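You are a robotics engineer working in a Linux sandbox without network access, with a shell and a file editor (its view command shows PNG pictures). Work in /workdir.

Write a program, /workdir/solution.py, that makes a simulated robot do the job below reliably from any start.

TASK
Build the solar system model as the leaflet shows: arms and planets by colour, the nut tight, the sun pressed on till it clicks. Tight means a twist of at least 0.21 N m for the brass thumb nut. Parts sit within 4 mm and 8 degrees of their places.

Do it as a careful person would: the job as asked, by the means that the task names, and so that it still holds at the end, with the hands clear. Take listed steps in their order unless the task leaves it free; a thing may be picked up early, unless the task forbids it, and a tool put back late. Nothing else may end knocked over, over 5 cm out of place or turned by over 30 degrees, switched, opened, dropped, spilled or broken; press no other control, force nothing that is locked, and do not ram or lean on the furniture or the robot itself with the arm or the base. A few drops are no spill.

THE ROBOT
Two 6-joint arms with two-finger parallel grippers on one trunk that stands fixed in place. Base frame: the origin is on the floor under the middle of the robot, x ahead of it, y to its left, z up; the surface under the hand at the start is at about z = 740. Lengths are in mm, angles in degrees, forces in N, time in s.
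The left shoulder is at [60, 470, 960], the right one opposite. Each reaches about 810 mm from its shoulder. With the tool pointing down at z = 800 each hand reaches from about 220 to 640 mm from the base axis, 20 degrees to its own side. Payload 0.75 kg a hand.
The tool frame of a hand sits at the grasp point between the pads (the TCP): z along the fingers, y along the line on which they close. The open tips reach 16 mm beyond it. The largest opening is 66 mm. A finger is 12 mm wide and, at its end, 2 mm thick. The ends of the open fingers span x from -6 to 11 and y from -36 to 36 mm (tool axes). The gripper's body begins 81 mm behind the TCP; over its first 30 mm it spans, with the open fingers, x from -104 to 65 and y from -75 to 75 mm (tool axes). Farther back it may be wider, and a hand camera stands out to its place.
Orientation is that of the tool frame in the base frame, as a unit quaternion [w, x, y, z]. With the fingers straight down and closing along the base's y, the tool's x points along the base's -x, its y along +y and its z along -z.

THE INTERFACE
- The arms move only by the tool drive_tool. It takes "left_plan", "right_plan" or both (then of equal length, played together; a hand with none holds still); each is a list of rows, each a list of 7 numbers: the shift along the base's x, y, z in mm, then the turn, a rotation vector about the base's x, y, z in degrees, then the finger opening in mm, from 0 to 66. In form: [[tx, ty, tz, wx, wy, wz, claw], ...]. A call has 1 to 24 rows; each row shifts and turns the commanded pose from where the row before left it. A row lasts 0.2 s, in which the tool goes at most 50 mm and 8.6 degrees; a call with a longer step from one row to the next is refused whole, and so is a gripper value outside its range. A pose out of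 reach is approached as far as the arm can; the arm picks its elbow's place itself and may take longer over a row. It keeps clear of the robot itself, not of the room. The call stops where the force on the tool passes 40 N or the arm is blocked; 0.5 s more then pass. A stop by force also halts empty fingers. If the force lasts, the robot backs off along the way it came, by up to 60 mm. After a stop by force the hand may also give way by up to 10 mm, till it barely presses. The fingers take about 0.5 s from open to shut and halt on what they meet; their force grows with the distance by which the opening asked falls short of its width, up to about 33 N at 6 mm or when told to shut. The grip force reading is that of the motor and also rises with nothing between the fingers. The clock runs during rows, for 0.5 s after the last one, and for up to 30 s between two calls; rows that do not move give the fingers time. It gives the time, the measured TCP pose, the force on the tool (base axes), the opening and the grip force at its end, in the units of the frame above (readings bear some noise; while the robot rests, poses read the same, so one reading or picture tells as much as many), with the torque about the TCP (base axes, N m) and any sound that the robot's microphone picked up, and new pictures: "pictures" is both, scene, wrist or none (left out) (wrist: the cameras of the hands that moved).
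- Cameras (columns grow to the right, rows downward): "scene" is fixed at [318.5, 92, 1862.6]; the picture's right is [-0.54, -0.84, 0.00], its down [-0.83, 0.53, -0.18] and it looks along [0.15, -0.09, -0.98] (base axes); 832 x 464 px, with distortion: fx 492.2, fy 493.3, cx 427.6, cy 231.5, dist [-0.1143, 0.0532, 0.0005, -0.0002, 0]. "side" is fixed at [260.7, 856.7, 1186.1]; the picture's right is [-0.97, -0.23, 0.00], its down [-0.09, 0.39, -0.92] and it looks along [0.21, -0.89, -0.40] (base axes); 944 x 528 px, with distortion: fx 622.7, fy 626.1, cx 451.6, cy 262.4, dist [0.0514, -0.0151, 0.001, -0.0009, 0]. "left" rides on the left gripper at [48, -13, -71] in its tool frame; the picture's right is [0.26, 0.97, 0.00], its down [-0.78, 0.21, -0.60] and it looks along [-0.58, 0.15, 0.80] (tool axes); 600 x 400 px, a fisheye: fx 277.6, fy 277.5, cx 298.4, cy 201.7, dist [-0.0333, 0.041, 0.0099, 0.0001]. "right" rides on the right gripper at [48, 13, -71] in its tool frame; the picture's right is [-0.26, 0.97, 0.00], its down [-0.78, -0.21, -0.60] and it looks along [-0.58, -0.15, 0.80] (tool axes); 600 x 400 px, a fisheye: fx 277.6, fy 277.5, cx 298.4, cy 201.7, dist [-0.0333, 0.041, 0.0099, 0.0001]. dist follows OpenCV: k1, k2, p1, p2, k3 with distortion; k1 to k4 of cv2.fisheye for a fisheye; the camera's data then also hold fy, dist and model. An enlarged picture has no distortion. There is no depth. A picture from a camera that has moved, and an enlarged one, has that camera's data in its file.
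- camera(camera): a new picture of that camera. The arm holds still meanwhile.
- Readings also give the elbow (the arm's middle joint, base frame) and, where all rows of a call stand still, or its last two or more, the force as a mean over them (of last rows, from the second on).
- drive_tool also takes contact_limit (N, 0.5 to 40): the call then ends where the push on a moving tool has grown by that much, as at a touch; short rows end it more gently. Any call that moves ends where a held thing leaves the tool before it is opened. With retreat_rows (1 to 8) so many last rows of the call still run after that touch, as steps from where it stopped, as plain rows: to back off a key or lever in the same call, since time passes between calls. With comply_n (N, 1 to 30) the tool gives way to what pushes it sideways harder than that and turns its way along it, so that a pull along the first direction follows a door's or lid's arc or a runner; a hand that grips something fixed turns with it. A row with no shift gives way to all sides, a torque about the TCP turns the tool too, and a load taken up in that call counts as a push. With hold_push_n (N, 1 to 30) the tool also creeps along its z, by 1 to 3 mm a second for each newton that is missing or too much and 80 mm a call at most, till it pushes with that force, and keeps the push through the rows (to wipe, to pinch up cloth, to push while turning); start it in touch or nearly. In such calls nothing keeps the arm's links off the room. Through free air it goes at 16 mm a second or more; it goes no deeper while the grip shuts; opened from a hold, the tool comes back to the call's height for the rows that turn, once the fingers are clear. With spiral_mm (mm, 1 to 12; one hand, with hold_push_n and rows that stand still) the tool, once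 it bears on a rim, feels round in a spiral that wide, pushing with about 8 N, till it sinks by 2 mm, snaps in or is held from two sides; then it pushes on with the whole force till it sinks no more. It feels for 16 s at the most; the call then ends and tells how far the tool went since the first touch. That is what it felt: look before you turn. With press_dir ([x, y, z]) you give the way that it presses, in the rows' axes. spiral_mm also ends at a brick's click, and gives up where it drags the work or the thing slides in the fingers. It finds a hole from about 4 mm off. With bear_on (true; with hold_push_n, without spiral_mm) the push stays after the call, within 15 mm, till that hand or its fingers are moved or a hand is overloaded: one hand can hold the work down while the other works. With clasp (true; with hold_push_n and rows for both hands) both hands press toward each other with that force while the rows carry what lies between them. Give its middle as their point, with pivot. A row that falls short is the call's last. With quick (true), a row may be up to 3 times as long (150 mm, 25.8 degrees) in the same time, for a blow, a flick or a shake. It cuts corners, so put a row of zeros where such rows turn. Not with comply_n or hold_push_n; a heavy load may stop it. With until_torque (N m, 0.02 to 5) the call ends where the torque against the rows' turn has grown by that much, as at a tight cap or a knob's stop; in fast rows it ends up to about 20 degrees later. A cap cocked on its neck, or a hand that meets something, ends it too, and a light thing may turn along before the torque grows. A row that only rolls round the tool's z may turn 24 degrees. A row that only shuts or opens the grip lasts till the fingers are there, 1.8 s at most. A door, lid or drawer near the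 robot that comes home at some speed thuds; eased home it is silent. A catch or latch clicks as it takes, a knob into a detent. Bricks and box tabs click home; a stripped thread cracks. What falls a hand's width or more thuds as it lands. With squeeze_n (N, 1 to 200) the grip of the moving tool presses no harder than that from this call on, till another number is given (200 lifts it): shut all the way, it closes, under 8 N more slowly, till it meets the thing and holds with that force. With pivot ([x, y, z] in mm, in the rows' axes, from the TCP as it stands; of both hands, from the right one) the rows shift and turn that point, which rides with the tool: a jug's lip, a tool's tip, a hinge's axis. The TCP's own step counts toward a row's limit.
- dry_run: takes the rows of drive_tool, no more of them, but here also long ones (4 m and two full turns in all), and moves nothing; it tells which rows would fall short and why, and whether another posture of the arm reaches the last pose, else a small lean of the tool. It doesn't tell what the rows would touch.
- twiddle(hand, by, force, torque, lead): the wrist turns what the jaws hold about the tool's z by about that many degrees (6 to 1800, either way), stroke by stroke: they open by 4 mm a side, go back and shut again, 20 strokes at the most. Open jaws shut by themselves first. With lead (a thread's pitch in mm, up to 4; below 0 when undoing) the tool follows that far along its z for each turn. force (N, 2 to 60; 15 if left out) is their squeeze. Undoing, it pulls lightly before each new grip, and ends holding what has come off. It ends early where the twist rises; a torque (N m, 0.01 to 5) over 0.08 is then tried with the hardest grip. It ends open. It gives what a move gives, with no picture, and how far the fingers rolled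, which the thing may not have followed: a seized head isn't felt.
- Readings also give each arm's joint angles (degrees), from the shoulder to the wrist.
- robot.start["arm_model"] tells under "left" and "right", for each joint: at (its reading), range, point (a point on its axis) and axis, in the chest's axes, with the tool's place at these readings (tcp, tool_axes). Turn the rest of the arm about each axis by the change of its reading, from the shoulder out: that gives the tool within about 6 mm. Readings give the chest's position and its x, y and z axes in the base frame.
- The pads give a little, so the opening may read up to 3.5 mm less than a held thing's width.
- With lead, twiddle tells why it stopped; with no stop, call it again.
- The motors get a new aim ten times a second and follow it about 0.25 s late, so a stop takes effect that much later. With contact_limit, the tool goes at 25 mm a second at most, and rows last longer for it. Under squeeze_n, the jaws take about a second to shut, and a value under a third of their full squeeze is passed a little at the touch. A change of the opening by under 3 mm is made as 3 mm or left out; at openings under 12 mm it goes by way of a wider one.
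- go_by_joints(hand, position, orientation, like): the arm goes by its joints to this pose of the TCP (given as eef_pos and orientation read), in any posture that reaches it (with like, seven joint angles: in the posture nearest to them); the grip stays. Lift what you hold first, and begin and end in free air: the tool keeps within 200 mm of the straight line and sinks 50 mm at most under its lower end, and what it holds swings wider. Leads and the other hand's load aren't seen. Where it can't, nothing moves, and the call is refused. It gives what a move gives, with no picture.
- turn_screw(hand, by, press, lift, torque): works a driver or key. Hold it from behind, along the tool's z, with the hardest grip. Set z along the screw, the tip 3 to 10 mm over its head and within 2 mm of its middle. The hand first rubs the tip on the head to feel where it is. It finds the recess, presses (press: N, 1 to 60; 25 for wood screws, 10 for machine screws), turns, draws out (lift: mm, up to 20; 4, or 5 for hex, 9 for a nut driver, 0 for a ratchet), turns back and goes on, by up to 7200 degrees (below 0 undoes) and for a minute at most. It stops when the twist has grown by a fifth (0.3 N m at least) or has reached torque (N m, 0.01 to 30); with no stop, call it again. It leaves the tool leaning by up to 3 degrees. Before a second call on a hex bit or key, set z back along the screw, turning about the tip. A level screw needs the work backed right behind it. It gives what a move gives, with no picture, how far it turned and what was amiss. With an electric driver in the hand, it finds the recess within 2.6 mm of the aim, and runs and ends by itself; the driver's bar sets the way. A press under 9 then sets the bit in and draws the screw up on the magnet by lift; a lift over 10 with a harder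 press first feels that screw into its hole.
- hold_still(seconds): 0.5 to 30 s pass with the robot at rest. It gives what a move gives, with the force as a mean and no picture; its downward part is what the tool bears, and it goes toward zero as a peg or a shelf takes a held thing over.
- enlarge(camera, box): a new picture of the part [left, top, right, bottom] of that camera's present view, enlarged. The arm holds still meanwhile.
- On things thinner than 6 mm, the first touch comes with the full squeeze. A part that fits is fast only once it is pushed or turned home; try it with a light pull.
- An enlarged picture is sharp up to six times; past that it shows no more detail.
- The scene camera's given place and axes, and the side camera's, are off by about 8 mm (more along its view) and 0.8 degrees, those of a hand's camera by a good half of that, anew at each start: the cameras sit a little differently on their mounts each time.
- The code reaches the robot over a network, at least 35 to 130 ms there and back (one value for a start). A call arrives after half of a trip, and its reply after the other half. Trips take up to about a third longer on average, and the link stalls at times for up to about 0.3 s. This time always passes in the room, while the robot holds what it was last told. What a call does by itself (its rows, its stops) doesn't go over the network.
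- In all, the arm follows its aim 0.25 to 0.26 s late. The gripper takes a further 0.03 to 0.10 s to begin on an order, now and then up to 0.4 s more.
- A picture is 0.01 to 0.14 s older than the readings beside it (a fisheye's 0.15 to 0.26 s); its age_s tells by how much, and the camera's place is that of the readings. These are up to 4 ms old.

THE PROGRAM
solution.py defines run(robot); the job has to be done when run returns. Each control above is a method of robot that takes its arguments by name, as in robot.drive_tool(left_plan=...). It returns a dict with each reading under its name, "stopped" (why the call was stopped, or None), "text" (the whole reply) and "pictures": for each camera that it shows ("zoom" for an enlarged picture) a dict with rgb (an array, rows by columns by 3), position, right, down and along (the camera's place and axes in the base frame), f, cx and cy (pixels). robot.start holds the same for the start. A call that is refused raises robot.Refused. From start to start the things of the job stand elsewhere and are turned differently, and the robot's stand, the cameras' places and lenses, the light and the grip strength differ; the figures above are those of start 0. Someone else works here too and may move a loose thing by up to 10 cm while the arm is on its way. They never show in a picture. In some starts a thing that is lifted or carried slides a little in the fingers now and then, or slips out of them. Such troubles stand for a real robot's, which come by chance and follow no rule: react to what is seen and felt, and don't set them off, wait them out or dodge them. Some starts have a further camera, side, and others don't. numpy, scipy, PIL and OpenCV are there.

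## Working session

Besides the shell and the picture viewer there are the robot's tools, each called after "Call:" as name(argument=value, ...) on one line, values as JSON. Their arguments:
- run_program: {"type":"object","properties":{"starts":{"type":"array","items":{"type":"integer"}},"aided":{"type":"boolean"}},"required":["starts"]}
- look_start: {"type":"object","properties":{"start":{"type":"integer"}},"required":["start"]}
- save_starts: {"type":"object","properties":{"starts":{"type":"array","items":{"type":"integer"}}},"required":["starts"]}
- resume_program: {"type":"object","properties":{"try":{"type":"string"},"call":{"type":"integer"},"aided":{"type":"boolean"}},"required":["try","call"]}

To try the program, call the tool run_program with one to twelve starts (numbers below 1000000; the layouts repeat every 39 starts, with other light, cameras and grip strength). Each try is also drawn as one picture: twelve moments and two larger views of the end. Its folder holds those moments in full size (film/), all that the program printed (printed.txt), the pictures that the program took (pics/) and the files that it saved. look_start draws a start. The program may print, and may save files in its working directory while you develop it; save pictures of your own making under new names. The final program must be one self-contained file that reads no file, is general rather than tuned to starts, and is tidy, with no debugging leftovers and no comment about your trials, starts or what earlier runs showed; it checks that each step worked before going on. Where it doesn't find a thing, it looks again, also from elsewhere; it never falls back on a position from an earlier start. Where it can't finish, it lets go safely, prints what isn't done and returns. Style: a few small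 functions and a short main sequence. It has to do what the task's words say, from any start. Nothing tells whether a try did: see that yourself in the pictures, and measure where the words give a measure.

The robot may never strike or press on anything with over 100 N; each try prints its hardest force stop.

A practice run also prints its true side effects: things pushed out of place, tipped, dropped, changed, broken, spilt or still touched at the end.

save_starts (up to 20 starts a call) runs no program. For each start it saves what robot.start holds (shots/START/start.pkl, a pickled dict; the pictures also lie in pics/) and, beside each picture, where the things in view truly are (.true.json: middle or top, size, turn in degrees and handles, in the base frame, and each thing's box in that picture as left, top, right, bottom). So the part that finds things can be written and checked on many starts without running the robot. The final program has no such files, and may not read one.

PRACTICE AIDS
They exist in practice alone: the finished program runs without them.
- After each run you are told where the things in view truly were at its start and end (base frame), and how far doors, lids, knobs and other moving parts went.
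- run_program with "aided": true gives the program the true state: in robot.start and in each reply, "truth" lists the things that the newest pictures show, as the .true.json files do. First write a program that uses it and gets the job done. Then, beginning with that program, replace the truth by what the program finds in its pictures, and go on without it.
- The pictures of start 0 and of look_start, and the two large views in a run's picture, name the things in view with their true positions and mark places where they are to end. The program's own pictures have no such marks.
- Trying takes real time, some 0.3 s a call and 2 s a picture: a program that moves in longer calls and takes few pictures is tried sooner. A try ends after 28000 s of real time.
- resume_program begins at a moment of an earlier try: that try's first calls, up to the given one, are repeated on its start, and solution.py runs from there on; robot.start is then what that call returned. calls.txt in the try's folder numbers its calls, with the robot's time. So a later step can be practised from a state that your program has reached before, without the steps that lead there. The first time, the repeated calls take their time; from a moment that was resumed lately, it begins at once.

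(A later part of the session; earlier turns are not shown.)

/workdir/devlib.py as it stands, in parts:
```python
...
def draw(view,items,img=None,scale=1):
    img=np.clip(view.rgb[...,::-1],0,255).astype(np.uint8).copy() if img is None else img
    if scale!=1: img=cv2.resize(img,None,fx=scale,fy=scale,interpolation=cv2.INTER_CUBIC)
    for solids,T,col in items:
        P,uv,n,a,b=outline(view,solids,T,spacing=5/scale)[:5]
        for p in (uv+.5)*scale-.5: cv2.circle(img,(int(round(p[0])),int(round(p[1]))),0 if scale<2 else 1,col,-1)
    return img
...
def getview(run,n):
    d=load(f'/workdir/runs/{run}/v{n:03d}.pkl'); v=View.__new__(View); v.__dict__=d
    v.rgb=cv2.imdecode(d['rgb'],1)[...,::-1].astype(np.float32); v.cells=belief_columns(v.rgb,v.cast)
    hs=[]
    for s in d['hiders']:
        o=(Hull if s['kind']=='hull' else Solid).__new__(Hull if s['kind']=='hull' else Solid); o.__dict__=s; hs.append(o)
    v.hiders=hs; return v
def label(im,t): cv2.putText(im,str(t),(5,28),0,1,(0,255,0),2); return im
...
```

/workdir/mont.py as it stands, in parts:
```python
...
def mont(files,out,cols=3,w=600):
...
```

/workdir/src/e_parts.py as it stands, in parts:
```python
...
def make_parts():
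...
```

Call:
run_program(starts=[9,36,39,40,41,42,46,51,55,59])

```text
start 9: the program ran to its end; ended at 4158 s after 2013 calls; force stops 0; side effects: none; picture: runs/040_start9/film.png
truly, at the start (base frame, mm): solar system base middle [474.0, -6.0, 794.0], turned -45.0 degrees; mercury arm middle [456.0, 388.0, 757.0], turned 98.0 degrees; venus arm middle [575.0, 431.0, 758.0], turned -178.0 degrees; earth arm middle [281.0, 194.0, 752.0], turned 148.0 degrees; mars arm middle [512.0, 224.0, 757.0], turned -149.0 degrees; jupiter arm middle [487.0, 377.0, 771.0], turned -99.0 degrees; saturn arm middle [303.0, 399.0, 764.0], turned 95.0 degrees; uranus arm middle [546.0, 250.0, 771.0], turned -99.0 degrees; neptune arm middle [395.0, 280.0, 771.0], turned -99.0 degrees; mercury ball middle [347.0, -325.0, 767.0], turned 119.0 degrees; venus ball middle [433.0, -350.0, 770.0], turned 110.0 degrees; earth ball middle [382.0, -367.0, 771.0], turned -3.0 degrees; mars ball middle [366.0, -241.0, 769.0], turned -161.0 degrees; jupiter ball middle [453.0, -275.0, 781.0], turned 46.0 degrees; saturn ball middle [306.0, -193.0, 766.0], turned 156.0 degrees; uranus ball middle [536.0, -294.0, 774.0], turned -129.0 degrees
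truly, at the end (base frame, mm): solar system base middle [333.0, -66.0, 794.0], turned -70.0 degrees; mercury arm middle [299.0, -27.0, 784.0], turned 132.0 degrees; venus arm middle [275.0, -63.0, 784.0], turned 177.0 degrees; earth arm middle [284.0, -108.0, 784.0], turned -140.0 degrees; mars arm middle [329.0, -136.0, 784.0], turned -93.0 degrees; jupiter arm middle [386.0, -123.0, 784.0], turned -47.0 degrees; saturn arm middle [419.0, -73.0, 784.0], turned -6.0 degrees; uranus arm middle [402.0, -1.0, 784.0], turned 44.0 degrees; neptune arm middle [339.0, 36.0, 784.0], turned 87.0 degrees; mercury ball middle [285.0, -11.0, 806.0], turned -71.0 degrees; venus ball middle [248.0, -61.0, 809.0], turned -175.0 degrees; earth ball middle [259.0, -129.0, 810.0], turned -47.0 degrees; mars ball middle [327.0, -176.0, 808.0], turned 111.0 degrees; jupiter ball middle [419.0, -158.0, 820.0], turned 95.0 degrees; saturn ball middle [475.0, -79.0, 816.0], turned -111.0 degrees; uranus ball middle [448.0, 43.0, 813.0], turned -46.0 degrees
The model is not finished, because dev time.
Not fitted: ring
Not made fast: nothing

start 36: the program ran to its end; ended at 2381 s after 1172 calls; force stops 0; side effects: none; picture: runs/040_start36/film.png
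truly, at the start (base frame, mm): solar system base middle [437.0, 62.0, 794.0], turned -107.0 degrees; mercury arm middle [436.0, 439.0, 771.0], turned -90.0 degrees; venus arm middle [608.0, 454.0, 757.0], turned -156.0 degrees; earth arm middle [407.0, 289.0, 757.0], turned 86.0 degrees; mars arm middle [540.0, 307.0, 757.0], turned 100.0 degrees; jupiter arm middle [501.0, 462.0, 758.0], turned -58.0 degrees; saturn arm middle [318.0, 468.0, 758.0], turned -77.0 degrees; uranus arm middle [599.0, 288.0, 757.0], turned 54.0 degrees; neptune arm middle [437.0, 303.0, 771.0], turned -90.0 degrees; mercury ball middle [458.0, -248.0, 767.0], turned -102.0 degrees; venus ball middle [454.0, -294.0, 770.0], turned 174.0 degrees; earth ball middle [501.0, -302.0, 771.0], turned 5.0 degrees; mars ball middle [359.0, -127.0, 758.0], turned 0.0 degrees; jupiter ball middle [572.0, -261.0, 781.0], turned -96.0 degrees; saturn ball middle [419.0, -139.0, 766.0], turned -178.0 degrees; uranus ball middle [447.0, -371.0, 774.0], turned -150.0 degrees
truly, at the end (base frame, mm): solar system base middle [368.0, -47.0, 794.0], turned -124.0 degrees; mercury arm middle [378.0, 4.0, 784.0], turned 79.0 degrees; venus arm middle [335.0, 1.0, 783.0], turned 124.0 degrees; earth arm middle [304.0, -35.0, 783.0], turned 169.0 degrees; mars arm middle [308.0, -88.0, 783.0], turned -146.0 degrees; jupiter arm middle [353.0, -125.0, 782.0], turned -101.0 degrees; saturn arm middle [416.0, -120.0, 781.0], turned -56.0 degrees; uranus arm middle [461.0, -66.0, 781.0], turned -11.0 degrees; neptune arm middle [453.0, 10.0, 780.0], turned 34.0 degrees; mercury ball middle [458.0, -248.0, 767.0], turned -102.0 degrees; venus ball middle [454.0, -294.0, 770.0], turned 174.0 degrees; earth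 ball middle [501.0, -302.0, 771.0], turned 5.0 degrees; mars ball middle [508.0, -491.0, 758.0], turned -139.0 degrees; jupiter ball middle [572.0, -261.0, 781.0], turned -96.0 degrees; saturn ball middle [616.0, -503.0, 758.0], turned 92.0 degrees; uranus ball middle [447.0, -371.0, 774.0], turned -150.0 degrees
The model is not finished, because dev limit.
Not fitted: mercury, venus, earth, mars, jupiter, saturn, uranus, neptune, sun, ring
Not made fast: sun, nut

start 39: the program ran to its end; ended at 3407 s after 1591 calls; force stops 0; side effects: none; picture: runs/040_start39/film.png
truly, at the start (base frame, mm): solar system base middle [408.0, -4.0, 794.0], turned -12.0 degrees; mercury arm middle [385.0, 331.0, 757.0], turned 60.0 degrees; venus arm middle [600.0, 331.0, 757.0], turned 154.0 degrees; earth arm middle [323.0, 190.0, 757.0], turned 147.0 degrees; mars arm middle [507.0, 187.0, 771.0], turned -91.0 degrees; jupiter arm middle [489.0, 384.0, 758.0], turned -72.0 degrees; saturn arm middle [338.0, 341.0, 757.0], turned 114.0 degrees; uranus arm middle [584.0, 209.0, 771.0], turned -91.0 degrees; neptune arm middle [475.0, 147.0, 757.0], turned 147.0 degrees; mercury ball middle [470.0, -395.0, 767.0], turned 96.0 degrees; venus ball middle [526.0, -388.0, 770.0], turned -40.0 degrees; earth ball middle [578.0, -396.0, 771.0], turned 106.0 degrees; mars ball middle [449.0, -193.0, 758.0], turned 93.0 degrees; jupiter ball middle [375.0, -414.0, 781.0], turned 78.0 degrees; saturn ball middle [526.0, -305.0, 777.0], turned 160.0 degrees; uranus ball middle [440.0, -449.0, 774.0], turned -6.0 degrees
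truly, at the end (base frame, mm): solar system base middle [375.0, -62.0, 794.0], turned -13.0 degrees; mercury arm middle [325.0, -69.0, 784.0], turned -173.0 degrees; venus arm middle [341.0, -109.0, 784.0], turned -126.0 degrees; earth arm middle [386.0, -126.0, 784.0], turned -81.0 degrees; mars arm middle [434.0, -102.0, 784.0], turned -35.0 degrees; jupiter arm middle [453.0, -49.0, 784.0], turned 10.0 degrees; saturn arm middle [426.0, 9.0, 784.0], turned 54.0 degrees; uranus arm middle [360.0, 32.0, 784.0], turned 100.0 degrees; neptune arm middle [288.0, -9.0, 784.0], turned 151.0 degrees; mercury ball middle [304.0, -72.0, 806.0], turned 84.0 degrees; venus ball middle [325.0, -130.0, 809.0], turned -112.0 degrees; earth ball middle [391.0, -159.0, 810.0], turned 101.0 degrees; mars ball middle [467.0, -125.0, 808.0], turned 87.0 degrees; jupiter ball middle [422.0, -336.0, 771.0], turned 100.0 degrees; saturn ball middle [526.0, -305.0, 777.0], turned 160.0 degrees; uranus ball middle [440.0, -449.0, 774.0], turned -6.0 degrees
The model is not finished, because the neptune arm is not where it was.
Not fitted: jupiter, saturn, uranus, neptune, ring
Not made fast: nothing

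start 40: the program ran to its end; ended at 3778 s after 1839 calls; force stops 0; side effects: none; picture: runs/040_start40/film.png
truly, at the start (base frame, mm): solar system base middle [484.0, -44.0, 794.0], turned 76.0 degrees; mercury arm middle [467.0, 373.0, 758.0], turned -109.0 degrees; venus arm middle [657.0, 311.0, 758.0], turned -124.0 degrees; earth arm middle [407.0, 96.0, 746.0], turned -169.0 degrees; mars arm middle [555.0, 289.0, 757.0], turned -12.0 degrees; jupiter arm middle [563.0, 353.0, 757.0], turned 124.0 degrees; saturn arm middle [362.0, 378.0, 758.0], turned -93.0 degrees; uranus arm middle [611.0, 212.0, 771.0], turned -87.0 degrees; neptune arm middle [367.0, 223.0, 757.0], turned 2.0 degrees; mercury ball middle [357.0, -335.0, 767.0], turned -134.0 degrees; venus ball middle [546.0, -379.0, 770.0], turned 103.0 degrees; earth ball middle [600.0, -375.0, 771.0], turned 61.0 degrees; mars ball middle [343.0, -259.0, 769.0], turned 155.0 degrees; jupiter ball middle [352.0, -397.0, 781.0], turned 167.0 degrees; saturn ball middle [434.0, -221.0, 766.0], turned 27.0 degrees; uranus ball middle [499.0, -398.0, 774.0], turned 169.0 degrees
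truly, at the end (base frame, mm): solar system base middle [407.0, -81.0, 794.0], turned 58.0 degrees; mercury arm middle [399.0, -132.0, 784.0], turned -100.0 degrees; venus arm middle [440.0, -129.0, 784.0], turned -57.0 degrees; earth arm middle [471.0, -91.0, 784.0], turned -8.0 degrees; mars arm middle [465.0, -39.0, 784.0], turned 36.0 degrees; jupiter arm middle [422.0, -4.0, 784.0], turned 78.0 degrees; saturn arm middle [355.0, -12.0, 784.0], turned 128.0 degrees; uranus arm middle [314.0, -64.0, 784.0], turned 170.0 degrees; neptune arm middle [324.0, -140.0, 784.0], turned -145.0 degrees; mercury ball middle [395.0, -152.0, 806.0], turned -25.0 degrees; venus ball middle [455.0, -151.0, 809.0], turned 46.0 degrees; earth ball middle [505.0, -95.0, 810.0], turned 130.0 degrees; mars ball middle [498.0, -15.0, 808.0], turned -32.0 degrees; jupiter ball middle [432.0, 43.0, 820.0], turned 15.0 degrees; saturn ball middle [321.0, 32.0, 816.0], turned -107.0 degrees; uranus ball middle [251.0, -53.0, 813.0], turned -107.0 degrees
The model is built.

start 41: the program ran to its end; ended at 3751 s after 1791 calls; force stops 0; side effects: none; picture: runs/040_start41/film.png
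truly, at the start (base frame, mm): solar system base middle [485.0, -114.0, 794.0], turned 1.0 degrees; mercury arm middle [527.0, 328.0, 757.0], turned -40.0 degrees; venus arm middle [698.0, 306.0, 757.0], turned 118.0 degrees; earth arm middle [405.0, 183.0, 757.0], turned 24.0 degrees; mars arm middle [590.0, 169.0, 771.0], turned -90.0 degrees; jupiter arm middle [590.0, 309.0, 771.0], turned -90.0 degrees; saturn arm middle [449.0, 262.0, 757.0], turned -172.0 degrees; uranus arm middle [701.0, 201.0, 758.0], turned 138.0 degrees; neptune arm middle [420.0, 147.0, 757.0], turned 33.0 degrees; mercury ball middle [658.0, -385.0, 767.0], turned 176.0 degrees; venus ball middle [481.0, -402.0, 770.0], turned 117.0 degrees; earth ball middle [615.0, -454.0, 771.0], turned 148.0 degrees; mars ball middle [386.0, -238.0, 758.0], turned -136.0 degrees; jupiter ball middle [420.0, -440.0, 781.0], turned 110.0 degrees; saturn ball middle [549.0, -347.0, 777.0], turned 64.0 degrees; uranus ball middle [515.0, -484.0, 774.0], turned 154.0 degrees
truly, at the end (base frame, mm): solar system base middle [437.0, -110.0, 794.0], turned -2.0 degrees; mercury arm middle [388.0, -128.0, 784.0], turned -159.0 degrees; venus arm middle [412.0, -163.0, 784.0], turned -115.0 degrees; earth arm middle [460.0, -171.0, 784.0], turned -69.0 degrees; mars arm middle [501.0, -140.0, 784.0], turned -24.0 degrees; jupiter arm middle [510.0, -83.0, 784.0], turned 21.0 degrees; saturn arm middle [467.0, -29.0, 784.0], turned 72.0 degrees; uranus arm middle [402.0, -23.0, 784.0], turned 112.0 degrees; neptune arm middle [342.0, -69.0, 784.0], turned 157.0 degrees; mercury ball middle [369.0, -135.0, 806.0], turned -167.0 degrees; venus ball middle [401.0, -187.0, 809.0], turned -142.0 degrees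; earth ball middle [472.0, -202.0, 810.0], turned -154.0 degrees; mars ball middle [537.0, -156.0, 808.0], turned 89.0 degrees; jupiter ball middle [420.0, -440.0, 781.0], turned 110.0 degrees; saturn ball middle [523.0, 445.0, 766.0], turned -68.0 degrees; uranus ball middle [378.0, 36.0, 813.0], turned 64.0 degrees
The model is not finished, because the saturn arm is not where it was.
Not fitted: jupiter, saturn, ring
Not made fast: nothing

start 42: the program ran to its end; ended at 3685 s after 1648 calls; force stops 0; side effects: none; picture: runs/040_start42/film.png
truly, at the start (base frame, mm): solar system base middle [402.0, 4.0, 794.0], turned -15.0 degrees; mercury arm middle [431.0, 462.0, 758.0], turned -15.0 degrees; venus arm middle [601.0, 437.0, 771.0], turned -83.0 degrees; earth arm middle [357.0, 250.0, 757.0], turned 98.0 degrees; mars arm middle [545.0, 268.0, 771.0], turned -83.0 degrees; jupiter arm middle [521.0, 401.0, 757.0], turned 63.0 degrees; saturn arm middle [330.0, 432.0, 757.0], turned -110.0 degrees; uranus arm middle [618.0, 301.0, 771.0], turned -83.0 degrees; neptune arm middle [418.0, 305.0, 757.0], turned 2.0 degrees; mercury ball middle [473.0, -310.0, 767.0], turned 118.0 degrees; venus ball middle [491.0, -263.0, 770.0], turned 3.0 degrees; earth ball middle [605.0, -288.0, 771.0], turned 10.0 degrees; mars ball middle [416.0, -132.0, 758.0], turned -61.0 degrees; jupiter ball middle [365.0, -268.0, 781.0], turned -77.0 degrees; saturn ball middle [544.0, -94.0, 766.0], turned 10.0 degrees; uranus ball middle [447.0, -371.0, 774.0], turned -150.0 degrees
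truly, at the end (base frame, mm): solar system base middle [376.0, -25.0, 794.0], turned -19.0 degrees; mercury arm middle [324.0, -29.0, 784.0], turned -176.0 degrees; venus arm middle [337.0, -68.0, 784.0], turned -132.0 degrees; earth arm middle [380.0, -90.0, 784.0], turned -87.0 degrees; mars arm middle [429.0, -73.0, 784.0], turned -41.0 degrees; jupiter arm middle [454.0, -20.0, 784.0], turned 4.0 degrees; saturn arm middle [431.0, 41.0, 784.0], turned 51.0 degrees; uranus arm middle [367.0, 69.0, 784.0], turned 96.0 degrees; neptune arm middle [300.0, 45.0, 784.0], turned 137.0 degrees; mercury ball middle [304.0, -30.0, 806.0], turned 86.0 degrees; venus ball middle [319.0, -88.0, 809.0], turned -39.0 degrees; earth ball middle [381.0, -123.0, 810.0], turned 177.0 degrees; mars ball middle [459.0, -99.0, 808.0], turned -76.0 degrees; jupiter ball middle [501.0, -17.0, 820.0], turned 21.0 degrees; saturn ball middle [467.0, 84.0, 816.0], turned 58.0 degrees; uranus ball middle [360.0, 132.0, 813.0], turned 144.0 degrees
The model is not finished, because no hand can bring the ring to its place.
Not fitted: ring
Not made fast: nothing

start 46: the program ran to its end; ended at 3450 s after 1688 calls; force stops 0; side effects: none; picture: runs/040_start46/film.png
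truly, at the start (base frame, mm): solar system base middle [502.0, -17.0, 794.0], turned 18.0 degrees; mercury arm middle [455.0, 396.0, 749.0], turned -4.0 degrees; venus arm middle [565.0, 300.0, 757.0], turned 103.0 degrees; earth arm middle [332.0, 205.0, 757.0], turned -109.0 degrees; mars arm middle [471.0, 208.0, 757.0], turned 5.0 degrees; jupiter arm middle [519.0, 315.0, 771.0], turned -88.0 degrees; saturn arm middle [328.0, 265.0, 757.0], turned 33.0 degrees; uranus arm middle [601.0, 201.0, 771.0], turned -88.0 degrees; neptune arm middle [466.0, 147.0, 757.0], turned -32.0 degrees; mercury ball middle [469.0, -471.0, 767.0], turned 75.0 degrees; venus ball middle [449.0, -348.0, 770.0], turned -149.0 degrees; earth ball middle [605.0, -388.0, 771.0], turned 10.0 degrees; mars ball middle [366.0, -164.0, 758.0], turned -76.0 degrees; jupiter ball middle [372.0, -332.0, 781.0], turned 18.0 degrees; saturn ball middle [427.0, -226.0, 766.0], turned 104.0 degrees; uranus ball middle [418.0, -444.0, 774.0], turned 52.0 degrees
truly, at the end (base frame, mm): solar system base middle [364.0, -49.0, 794.0], turned 31.0 degrees; mercury arm middle [333.0, -90.0, 784.0], turned -127.0 degrees; venus arm middle [372.0, -106.0, 784.0], turned -83.0 degrees; earth arm middle [416.0, -88.0, 784.0], turned -38.0 degrees; mars arm middle [435.0, -37.0, 784.0], turned 10.0 degrees; jupiter arm middle [410.0, 15.0, 784.0], turned 55.0 degrees; saturn arm middle [351.0, 37.0, 784.0], turned 99.0 degrees; uranus arm middle [288.0, 7.0, 784.0], turned 144.0 degrees; neptune arm middle [264.0, -69.0, 784.0], turned -167.0 degrees; mercury ball middle [321.0, -106.0, 806.0], turned 118.0 degrees; venus ball middle [376.0, -133.0, 809.0], turned 146.0 degrees; earth ball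 middle [442.0, -109.0, 810.0], turned 17.0 degrees; mars ball middle [474.0, -30.0, 808.0], turned 95.0 degrees; jupiter ball middle [372.0, -332.0, 781.0], turned 18.0 degrees; saturn ball middle [427.0, -226.0, 766.0], turned 104.0 degrees; uranus ball middle [418.0, -444.0, 774.0], turned 52.0 degrees
The model is not finished, because the neptune arm is not where it was.
Not fitted: jupiter, saturn, uranus, neptune, ring
Not made fast: nothing

start 51: the program ran to its end; ended at 3235 s after 1528 calls; force stops 0; side effects: none; picture: runs/040_start51/film.png
truly, at the start (base frame, mm): solar system base middle [549.0, -108.0, 794.0], turned 96.0 degrees; mercury arm middle [436.0, 335.0, 757.0], turned 58.0 degrees; venus arm middle [647.0, 334.0, 757.0], turned -166.0 degrees; earth arm middle [416.0, 147.0, 757.0], turned -164.0 degrees; mars arm middle [532.0, 153.0, 771.0], turned -91.0 degrees; jupiter arm middle [535.0, 293.0, 771.0], turned -91.0 degrees; saturn arm middle [381.0, 288.0, 771.0], turned -91.0 degrees; uranus arm middle [593.0, 166.0, 757.0], turned 16.0 degrees; neptune arm middle [456.0, 186.0, 771.0], turned -91.0 degrees; mercury ball middle [440.0, -327.0, 767.0], turned 3.0 degrees; venus ball middle [487.0, -373.0, 770.0], turned -105.0 degrees; earth ball middle [433.0, -373.0, 771.0], turned 150.0 degrees; mars ball middle [415.0, -279.0, 769.0], turned -177.0 degrees; jupiter ball middle [371.0, -394.0, 781.0], turned -63.0 degrees; saturn ball middle [470.0, -271.0, 777.0], turned 47.0 degrees; uranus ball middle [431.0, -465.0, 774.0], turned -148.0 degrees
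truly, at the end (base frame, mm): solar system base middle [390.0, -53.0, 794.0], turned 75.0 degrees; mercury arm middle [397.0, -105.0, 784.0], turned -82.0 degrees; venus arm middle [438.0, -87.0, 784.0], turned -34.0 degrees; earth arm middle [454.0, -44.0, 784.0], turned 9.0 degrees; mars arm middle [434.0, 4.0, 784.0], turned 53.0 degrees; jupiter arm middle [380.0, 25.0, 784.0], turned 97.0 degrees; saturn arm middle [320.0, -2.0, 784.0], turned 145.0 degrees; uranus arm middle [297.0, -66.0, 784.0], turned -173.0 degrees; neptune arm middle [327.0, -134.0, 784.0], turned -128.0 degrees; mercury ball middle [400.0, -125.0, 806.0], turned -45.0 degrees; venus ball middle [460.0, -102.0, 809.0], turned 43.0 degrees; earth ball middle [488.0, -38.0, 810.0], turned 76.0 degrees; mars ball middle [458.0, 36.0, 808.0], turned -120.0 degrees; jupiter ball middle [374.0, 73.0, 820.0], turned -105.0 degrees; saturn ball middle [275.0, 30.0, 816.0], turned 73.0 degrees; uranus ball middle [234.0, -74.0, 813.0], turned 163.0 degrees
The model is built.

start 55: the program ran to its end; ended at 2298 s after 1114 calls; force stops 0; side effects: none; picture: runs/040_start55/film.png
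truly, at the start (base frame, mm): solar system base middle [555.0, 34.0, 794.0], turned -151.0 degrees; mercury arm middle [490.0, 463.0, 757.0], turned 163.0 degrees; venus arm middle [570.0, 464.0, 757.0], turned -42.0 degrees; earth arm middle [328.0, 257.0, 757.0], turned 116.0 degrees; mars arm middle [522.0, 271.0, 771.0], turned -92.0 degrees; jupiter arm middle [527.0, 412.0, 771.0], turned -92.0 degrees; saturn arm middle [346.0, 426.0, 757.0], turned -1.0 degrees; uranus arm middle [583.0, 282.0, 757.0], turned 41.0 degrees; neptune arm middle [446.0, 306.0, 771.0], turned -92.0 degrees; mercury ball middle [469.0, -257.0, 767.0], turned -147.0 degrees; venus ball middle [526.0, -288.0, 770.0], turned -40.0 degrees; earth ball middle [464.0, -318.0, 771.0], turned -91.0 degrees; mars ball middle [345.0, -124.0, 758.0], turned 128.0 degrees; jupiter ball middle [389.0, -293.0, 781.0], turned 170.0 degrees; saturn ball middle [526.0, -205.0, 777.0], turned 160.0 degrees; uranus ball middle [447.0, -371.0, 774.0], turned -150.0 degrees
truly, at the end (base frame, mm): solar system base middle [383.0, -39.0, 794.0], turned -140.0 degrees; mercury arm middle [407.0, 8.0, 784.0], turned 63.0 degrees; venus arm middle [365.0, 17.0, 783.0], turned 108.0 degrees; earth arm middle [325.0, -9.0, 783.0], turned 153.0 degrees; mars arm middle [315.0, -61.0, 783.0], turned -162.0 degrees; jupiter arm middle [347.0, -109.0, 782.0], turned -117.0 degrees; saturn arm middle [409.0, -122.0, 782.0], turned -72.0 degrees; uranus arm middle [467.0, -83.0, 781.0], turned -27.0 degrees; neptune arm middle [481.0, -8.0, 780.0], turned 18.0 degrees; mercury ball middle [469.0, -257.0, 767.0], turned -147.0 degrees; venus ball middle [526.0, -288.0, 770.0], turned -40.0 degrees;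 earth ball middle [464.0, -318.0, 771.0], turned -91.0 degrees; mars ball middle [512.0, -505.0, 758.0], turned 79.0 degrees; jupiter ball middle [389.0, -293.0, 781.0], turned 170.0 degrees; saturn ball middle [526.0, -205.0, 777.0], turned 160.0 degrees; uranus ball middle [447.0, -371.0, 774.0], turned -150.0 degrees
The model is not finished, because the hands do not get at the nut and the base together.
Not fitted: mercury, venus, earth, mars, jupiter, saturn, uranus, neptune, sun, ring
Not made fast: sun, nut

start 59: the program ran to its end; ended at 2157 s after 1072 calls; force stops 0; side effects: none; picture: runs/040_start59/film.png
truly, at the start (base frame, mm): solar system base middle [546.0, -104.0, 794.0], turned 169.0 degrees; mercury arm middle [471.0, 311.0, 758.0], turned -106.0 degrees; venus arm middle [550.0, 248.0, 757.0], turned 96.0 degrees; earth arm middle [366.0, 107.0, 757.0], turned -148.0 degrees; mars arm middle [525.0, 115.0, 771.0], turned -89.0 degrees; jupiter arm middle [522.0, 255.0, 771.0], turned -89.0 degrees; saturn arm middle [382.0, 234.0, 757.0], turned 141.0 degrees; uranus arm middle [632.0, 212.0, 757.0], turned -114.0 degrees; neptune arm middle [475.0, 99.0, 758.0], turned 104.0 degrees; mercury ball middle [441.0, -392.0, 767.0], turned -169.0 degrees; venus ball middle [482.0, -410.0, 770.0], turned 87.0 degrees; earth ball middle [604.0, -401.0, 771.0], turned -114.0 degrees; mars ball middle [353.0, -190.0, 758.0], turned -12.0 degrees; jupiter ball middle [371.0, -399.0, 781.0], turned -109.0 degrees; saturn ball middle [344.0, -313.0, 777.0], turned 19.0 degrees; uranus ball middle [413.0, -511.0, 774.0], turned 128.0 degrees
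truly, at the end (base frame, mm): solar system base middle [385.0, -74.0, 794.0], turned 154.0 degrees; mercury arm middle [437.0, -76.0, 784.0], turned -3.0 degrees; venus arm middle [429.0, -35.0, 783.0], turned 42.0 degrees; earth arm middle [388.0, -9.0, 783.0], turned 87.0 degrees; mars arm middle [337.0, -20.0, 783.0], turned 132.0 degrees; jupiter arm middle [306.0, -66.0, 784.0], turned 173.0 degrees; saturn arm middle [320.0, -132.0, 782.0], turned -138.0 degrees; uranus arm middle [380.0, -169.0, 781.0], turned -93.0 degrees; neptune arm middle [453.0, -151.0, 780.0], turned -48.0 degrees; mercury ball middle [441.0, -392.0, 767.0], turned -169.0 degrees; venus ball middle [482.0, -410.0, 770.0], turned 87.0 degrees; earth ball middle [604.0, -401.0, 771.0], turned -114.0 degrees; mars ball middle [503.0, -272.0, 758.0], turned 134.0 degrees; jupiter ball middle [371.0, -399.0, 781.0], turned -109.0 degrees; saturn ball middle [344.0, -313.0, 777.0], turned 19.0 degrees; uranus ball middle [413.0, -511.0, 774.0], turned 128.0 degrees
The model is not finished, because the hands do not get at the nut and the base together.
Not fitted: mercury, venus, earth, mars, jupiter, saturn, uranus, neptune, sun, ring
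Not made fast: sun, nut
```

```bash
cd /workdir; cat lg st; for r in runs/040_*; do echo "== $r $(grep -c . $r/log.txt) $(tail -1 $r/log.txt | cut -c1-80)"; grep -E "TROUBLE|REPLY" $r/log.txt | sed 's/^\[[0-9]* c[0-9]* t[0-9]*\] //' | cut -c1-110 | uniq -c; done
```

```text
#!/bin/bash
# lg [run] [grep -v pattern]
cd /workdir; d=$(ls -d runs/* | tail -1); [ -n "$1" ] && d=$(ls -d runs/*$1* | tail -1); echo $d
grep -Ev "\] pic |None stops so far|^ +[~^]+$|^    |in run$|in experiment$${2:+|$2}" $d/log.txt | sed -E 's/^\[[0-9]+ c([0-9]+) t([0-9]+)\]/\2/; s/ +/ /g; s/\[ /[/g; s/-0\. /0 /g; s/([0-9])\. /\1 /g; s/array//g; s/File "solution.py", //' | cut -c1-${W:-230} | tail -${N:-200}
#!/usr/bin/env python3
import sys,glob,re
d=sorted(glob.glob(f'/workdir/runs/*{sys.argv[1] if len(sys.argv)>1 else ""}*'))[-1]
calls=[l.split() for l in open(d+'/calls.txt') if l[0].isdigit()]
L=open(d+'/log.txt').read().split('\n'); last=max(int(m.group(1)) for l in L if (m:=re.match(r'\[\d+ c(\d+)',l)))
out=[]
import pickle
sys.path.insert(0,'/workdir')
for l in L:
    m=re.match(r'\[\d+ c(\d+) t(\d+)\] STATE (\S+)',l)
    if m:
        t=pickle.load(open(f'{d}/state_{m.group(3)}.pkl','rb'))['time']
        out.append(f"{m.group(3)}:{min(calls[::-1],key=lambda c:abs(float(c[1])-t))[0]}")
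print(d.split('/')[-1],' '.join(out))
== runs/040_start36 711 [3604 c1172 t2381] END cpu 358.24 rss 286
      1 TROUBLE the earth arm has shifted in the fingers
      1 TROUBLE the base is not where it was
      1 TROUBLE the neptune arm has shifted in the fingers
      1 TROUBLE the left hand missed the neptune arm
      1 REPLY drive_tool None the left tool went since the first touch: [-1.1, 2.1, -1.1]
      1 REPLY drive_tool None the left tool went since the first touch: [-0.5, 0.6, -1.2]
      1 TROUBLE the base is not where it was
      1 REPLY drive_tool None the right tool went since the first touch: [0.1, -0.4, -0.3]
      9 TROUBLE the hands do not get at the nut and the base together
      1 ('TROUBLE', Trouble('the hands do not get at the nut and the base together'))
== runs/040_start39 967 [5796 c1591 t3407] END cpu 595.92 rss 292
      1 REPLY drive_tool stopped in row 12 (right hand): the held thing left the tool; the commanded pose is now the m
      1 TROUBLE the base slipped out of the right hand
      1 REPLY drive_tool stopped in row 10 (right hand): the torque grew by the amount asked; the commanded pose is no
      1 REPLY drive_tool stopped in row 13 (right hand): the torque grew by the amount asked; the commanded pose is no
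      1 REPLY drive_tool None heard: snap
     10 TROUBLE the neptune arm is not where it was
== runs/040_start40 1189 [6718 c1839 t3778] END cpu 651.24 rss 283
      1 REPLY drive_tool stopped in row 7 (right hand): the held thing left the tool; the commanded pose is now the me
      1 TROUBLE the base slipped out of the right hand
      1 TROUBLE the left fingers met something
      1 REPLY drive_tool stopped in row 3 (left hand): it sank and bears again, or is held from two sides; the command
      1 TROUBLE the saturn arm has shifted in the fingers
      1 REPLY drive_tool None the right tool went since the first touch: [0.3, 0.1, -1.2]
      1 REPLY drive_tool stopped in row 18 (right hand): the torque grew by the amount asked; the commanded pose is no
      1 REPLY drive_tool None heard: snap
      2 TROUBLE the saturn is not where it was
      1 TROUBLE the left hand has no free way
      1 TROUBLE the left hand cannot get out of the way
      1 TROUBLE the left hand has no free way
      1 TROUBLE the saturn is not where it was
      1 TROUBLE the left hand has no free way
== runs/040_start41 1151 [6165 c1791 t3751] END cpu 603.23 rss 311
      1 TROUBLE the right fingers met something
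      1 REPLY drive_tool stopped in row 22 (right hand): the torque grew by the amount asked; the commanded pose is no
      1 TROUBLE the sun has shifted in the fingers
      1 REPLY drive_tool None heard: snap
     10 TROUBLE the saturn arm is not where it was
== runs/040_start42 1075 [6152 c1648 t3685] END cpu 927.22 rss 308
      1 REPLY drive_tool stopped in row 19 (right hand): the torque grew by the amount asked; the commanded pose is no
      1 REPLY drive_tool None heard: snap
      1 TROUBLE the uranus arm is not where it was
      2 TROUBLE the left hand has no free way
      1 TROUBLE the saturn cannot be seated as it is held
     10 TROUBLE no hand can bring the ring to its place
== runs/040_start46 1006 [5831 c1688 t3450] END cpu 582.78 rss 292
      1 REPLY drive_tool stopped in row 7 (right hand): the held thing left the tool; the commanded pose is now the me
      1 TROUBLE the base slipped out of the right hand
      1 REPLY drive_tool stopped in row 11 (right hand): the held thing left the tool; the commanded pose is now the m
      1 TROUBLE the base slipped out of the right hand
      1 REPLY drive_tool None the right tool went since the first touch: [-0.1, 0.0, -0.6]
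      1 REPLY drive_tool stopped in row 17 (right hand): the torque grew by the amount asked; the commanded pose is no
      1 REPLY drive_tool stopped in row 11 (right hand): the torque grew by the amount asked; the commanded pose is no
      1 REPLY drive_tool stopped in row 14 (right hand): the torque grew by the amount asked; the commanded pose is no
      1 REPLY drive_tool None heard: snap
     10 TROUBLE the neptune arm is not where it was
== runs/040_start51 996 [5424 c1528 t3236] END cpu 530.27 rss 261
      1 TROUBLE the earth arm is no longer where it was
      1 TROUBLE the nut is not to be seen in its place
      1 REPLY drive_tool stopped in row 19 (right hand): the torque grew by the amount asked; the commanded pose is no
      1 REPLY drive_tool None heard: snap
== runs/040_start55 681 [3420 c1114 t2298] END cpu 372.72 rss 308
      1 TROUBLE the saturn arm is no longer where it was
      1 REPLY drive_tool None the right tool went since the first touch: [-0.1, 0.0, -0.1]
      1 REPLY drive_tool None the right tool went since the first touch: [0.0, -0.1, 0.0]
     10 TROUBLE the hands do not get at the nut and the base together
== runs/040_start59 650 [3121 c1072 t2156] END cpu 383.97 rss 328
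      1 REPLY drive_tool stopped in row 20 (right hand): the held thing left the tool; the commanded pose is now the m
      1 TROUBLE the base slipped out of the right hand
     10 TROUBLE the hands do not get at the nut and the base together
== runs/040_start9 1257 [7057 c2013 t4158] END cpu 738.27 rss 301
      3 TROUBLE no hand can take the saturn out of the way
      1 REPLY drive_tool stopped in row 23 (right hand): the held thing left the tool; the commanded pose is now the m
      1 TROUBLE the base slipped out of the right hand
      1 TROUBLE the left fingers met something
      1 REPLY drive_tool stopped in row 3 (left hand): it sank and bears again, or is held from two sides; the command
      1 TROUBLE the uranus arm has shifted in the fingers
      1 TROUBLE the saturn arm is no longer where it was
      1 REPLY drive_tool stopped in row 19 (right hand): the torque grew by the amount asked; the commanded pose is no
      1 REPLY drive_tool stopped in row 21 (right hand): the torque grew by the amount asked; the commanded pose is no
      1 REPLY drive_tool stopped in row 6 (right hand): the torque grew by the amount asked; the commanded pose is now
      1 TROUBLE the nut does not get tight
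      1 REPLY drive_tool stopped in row 3 (right hand): the torque grew by the amount asked; the commanded pose is now
      1 REPLY drive_tool None heard: snap
      2 TROUBLE the saturn is not where it was
```

```bash
cd /workdir && for s in 39 46 41; do echo == $s; grep -B7 -m2 "TROUBLE the .* arm is not where it was" runs/040_start$s/log.txt | cut -c1-150 | sed -E 's/^\[[0-9]+ c([0-9]+) t([0-9]+)\]/\2/; s/ +/ /g' | head -18; done; cat runs/040_*/log.txt | grep " support " | awk '{print int($5*20)/20}' | sort -n | uniq -c | tr '\n' ';'
```

```text
== 39
2789 pic 276 left
2789 support 0.42 [0.3 0.1 0.5 0.3 0.2 1.6]
2789 stem neptune 25.76 5.90 27.01
2789 measure 0.35 [ -0.1 -0.8 -0.2 22.2 -19.8 -0.4] [11.3 14.4 -1.9] 3
2795 pic 277 right
2795 pic 278 left
2795 support 0.12 [-1.4 -2.7 3.1 0.1 0.2 0.1]
2795 TROUBLE the neptune arm is not where it was
2805 pic 279 left
2805 locate base 0.62 [0.2 0.1 0. 0. 0. 0.1]
2805 ONWARD -1.38 (right c0.6 p[0. 0. 0.] w31.0 z[-0.3 0. -1. ] lean17 o41.0)
2831 pic 280 right
2831 pic 281 left
2831 support 0.11 [9.4 6.6 0.3 0.1 0. 6.3]
2831 TROUBLE the neptune arm is not where it was
== 46
2868 measure 0.43 [-0.2 0.2 0.3 -0.1 -0.1 -0. ] [-2.2 1.8 18.7] 2
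2872 hover 0.73 [ 0.3 -0. 1.4]
2874 entry [-0. 0.7 -3.3]
2876 pushed [ 0.1 0.8 10.5]
2877 pic 283 right
2877 pic 284 left
2877 support 0.06 [ 1.9 -4.8 0.5 0. -0.1 -1.7]
2877 TROUBLE the neptune arm is not where it was
2891 pic 285 left
2891 locate base 0.52 [-0.1 0.4 0. 0. 0. 0.1]
2891 ONWARD -1.48 (right c0.5 p[0. 0. 0.] w31.0 z[ 0. -0.1 -1. ] lean8 o41.0)
2916 pic 286 right
2916 pic 287 left
2916 support 0.08 [ 3.9 -3.3 -0.8 0. -0.1 -1.4]
2916 TROUBLE the neptune arm is not where it was
== 41
3146 pic 326 left
3146 support 0.43 [ 3.1 3.3 -0. 0. -0. 0.2]
3146 stem saturn 5.23 4.38 0.40
3146 measure 0.13 [ 0.6 0.8 -0.5 3.3 -1. 0.1] [ 0.2 -1.1 -3.7] 1
3152 pic 327 left
3152 pic 328 right
3152 support 0.16 [-1.1 -2.4 2.1 0.1 -0.1 0.3]
3152 TROUBLE the saturn arm is not where it was
--
3227 close in [ 2.5 1.1 1.5 -0.3 -0.4 0.1]
3229 gap 36.00 38 [-0.7 0.8 -0.5 0.3 0.2 0.1]
3233 STATE saturn_picked
3233 ONWARD -0.21 (left c1.8 p[0. 0. 0.] w38 z[ 0.3 -0.6 -0.7] lean42 o48)
3248 pic 336 left
3248 pic 337 right
3248 support 0.08 [-2.5 -0.9 -0.7 -0.1 0. -0.7]
3248 TROUBLE the saturn arm is not where it was
      5 0;     16 0.05;      9 0.1;      5 0.15;      3 0.2;      2 0.25;      6 0.3;     10 0.35;     21 0.4;     38 0.45;     85 0.5;    148 0.55;    131 0.6;    108 0.65;     55 0.7;     14 0.75;      4 0.8;
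```

```bash
cd /workdir && cat > tmp/s1.py <<'E'
from devlib import *
P=make_parts(); ims=[]
for run,ns in (('39',(274,275,277,278,280,281)),('46',(281,282,283,284,286,287)),('41',(325,326,327,328,336,337))):
    for n in ns:
        v=getview('040_start'+run,n); ims.append(label(draw(v,[(P[k].solids,T,(0,255,0)) for k,T in v.parts.items() if 'neptune' in k or 'saturn' in k],scale=1),f'{n}{v.hand[0]}'))
ims=[cv2.resize(i,(330,330)) for i in ims]
mont(ims,'tmp/m.png',6,330)
E
./py tmp/s1.py; for s in 39:2700 46:2830 41:3060; do awk -v t=${s#*:} '{split($3,a,/[t\]]/); if(a[2]>t && a[2]<t+95) print}' runs/040_start${s%:*}/log.txt | cut -c1-130 | sed -E 's/^\[[0-9]+ c([0-9]+) t([0-9]+)\]/\2/; s/ +/ /g' | grep -v " pic " | tail -22; echo; done
```

```text
2760 hover 0.56 [-0.5 -0. 1.7]
2762 entry [-0.4 0.4 -2.8]
2764 pushed [-0.1 2.9 9.2]
2766 support 0.37 [1.4 1.1 2.2 0.2 0.2 2. ]
2766 stem neptune 12.30 9.02 0.69
2766 measure 0.36 [ 0.3 -0.2 0.1 -0.3 -0.3 -0. ] [-2.6 -3.3 8.5] 2
2768 hover 5.23 [-0.6 -4.7 -3.6]
2770 support 0.39 [2.2 2.1 2.3 0.3 0.2 3.2]
2770 stem neptune 11.69 7.20 2.61
2770 measure 0.46 [ 0.1 0.6 -0.3 -1.2 0.6 -0. ] [-0.4 -3.5 17. ] 2
2774 hover 0.90 [0.1 0.7 2.3]
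2776 entry [ 0.7 2. -4.4]
2778 pushed [ 1.3 4. -7.1]
2778 support 0.30 [1.2 1.5 1.6 0.1 0.2 1.9]
2778 stem neptune 10.06 2.03 8.86
2778 measure 0.37 [-0.1 -0.1 -0.3 6.5 -6.7 0.1] [ 4.1 5.3 -6.2] 1
2784 support 0.40 [0.8 0.5 0.9 0.2 0.2 1.6]
2784 stem neptune 12.35 1.13 1.42
2784 measure 0.30 [-0. -0.8 -0.2 1. -1.9 -0. ] [ 1.7 3. -5.9] 3
2789 support 0.42 [0.3 0.1 0.5 0.3 0.2 1.6]
2789 stem neptune 25.76 5.90 27.01
2789 measure 0.35 [ -0.1 -0.8 -0.2 22.2 -19.8 -0.4] [11.3 14.4 -1.9] 3

2844 measure 0.41 [ 0.5 0.2 0.4 -0.9 0.8 -0. ] [ 0.4 0.1 19. ] 2
2848 hover 0.59 [ 0.5 -0. 2.2]
2850 entry [-0.2 -0.5 -2.6]
2851 pushed [-0.1 -0.1 10.3]
2854 support 0.44 [ 0.5 0.5 -0.8 -0.1 -0. 1.1]
2854 stem neptune 7.65 6.04 0.78
2854 measure 0.43 [-0. 0.1 -0.3 -0.1 -0. 0. ] [-1.1 4.4 19.1] 2
2862 hover 1.77 [-1.3 -1. 2.7]
2864 entry [-1.2 -1.6 -1.3]
2865 pushed [-1.4 -1.8 12.2]
2868 support 0.47 [ 0.4 1. -0.7 -0.1 -0. 2. ]
2868 stem neptune 7.12 4.80 2.15
2868 measure 0.43 [-0.2 0.2 0.3 -0.1 -0.1 -0. ] [-2.2 1.8 18.7] 2
2872 hover 0.73 [ 0.3 -0. 1.4]
2874 entry [-0. 0.7 -3.3]
2876 pushed [ 0.1 0.8 10.5]
2877 support 0.06 [ 1.9 -4.8 0.5 0. -0.1 -1.7]
2877 TROUBLE the neptune arm is not where it was
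2891 locate base 0.52 [-0.1 0.4 0. 0. 0. 0.1]
2891 ONWARD -1.48 (right c0.5 p[0. 0. 0.] w31.0 z[ 0. -0.1 -1. ] lean8 o41.0)
2916 support 0.08 [ 3.9 -3.3 -0.8 0. -0.1 -1.4]
2916 TROUBLE the neptune arm is not where it was

3093 stem saturn 6.79 6.79 0.41
3093 locate saturn 4 0.22 [ 553.3 -348.3 785.1] 0 0.50
3093 PLAN saturn 87 3.43 (right c1.8 p[0. 0. 0.] w38 z[ 0.7 -0.2 -0.7] lean44 o56) (right c1.7 p[0. 0. 0.] w38 z[ 0.
3105 last look 0.23 0.60 [ 0.8 -0.6 -0.2 0.2 0.1 -0. ]
3108 close in [ 0.3 0.7 0.5 0.2 -0.2 0.2]
3109 gap 36.00 38 [ 1.2 -0.2 1.1 -0.2 -0.2 -0. ]
3112 STATE saturn_picked
3112 ONWARD -0.31 (right c1.7 p[0. 0. 0.] w38 z[ 0.7 -0.2 -0.7] lean44 o48)
3132 support 0.57 [ 0.8 -0.9 -1. -0. 0.1 0.5]
3132 stem saturn 6.63 6.63 0.87
3132 measure 0.11 [-0.2 1.1 -1.4 -0.3 0.2 -0. ] [ 0.1 -0.2 29.1] 1
3137 support 0.55 [ 1. -0.6 -0.6 0. -0. 0.7]
3137 stem saturn 12.27 12.27 0.41
3137 measure 0.12 [-0.2 0.8 -1.1 0.3 0. -0. ] [ 0.3 -0.2 28.6] 2
3143 hover 0.64 [-0. 0. 3.4]
3145 entry [-0.2 -0.3 -7.4]
3146 pushed [ 1.9 -0.4 -2.6]
3146 support 0.43 [ 3.1 3.3 -0. 0. -0. 0.2]
3146 stem saturn 5.23 4.38 0.40
3146 measure 0.13 [ 0.6 0.8 -0.5 3.3 -1. 0.1] [ 0.2 -1.1 -3.7] 1
3152 support 0.16 [-1.1 -2.4 2.1 0.1 -0.1 0.3]
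3152 TROUBLE the saturn arm is not where it was
```

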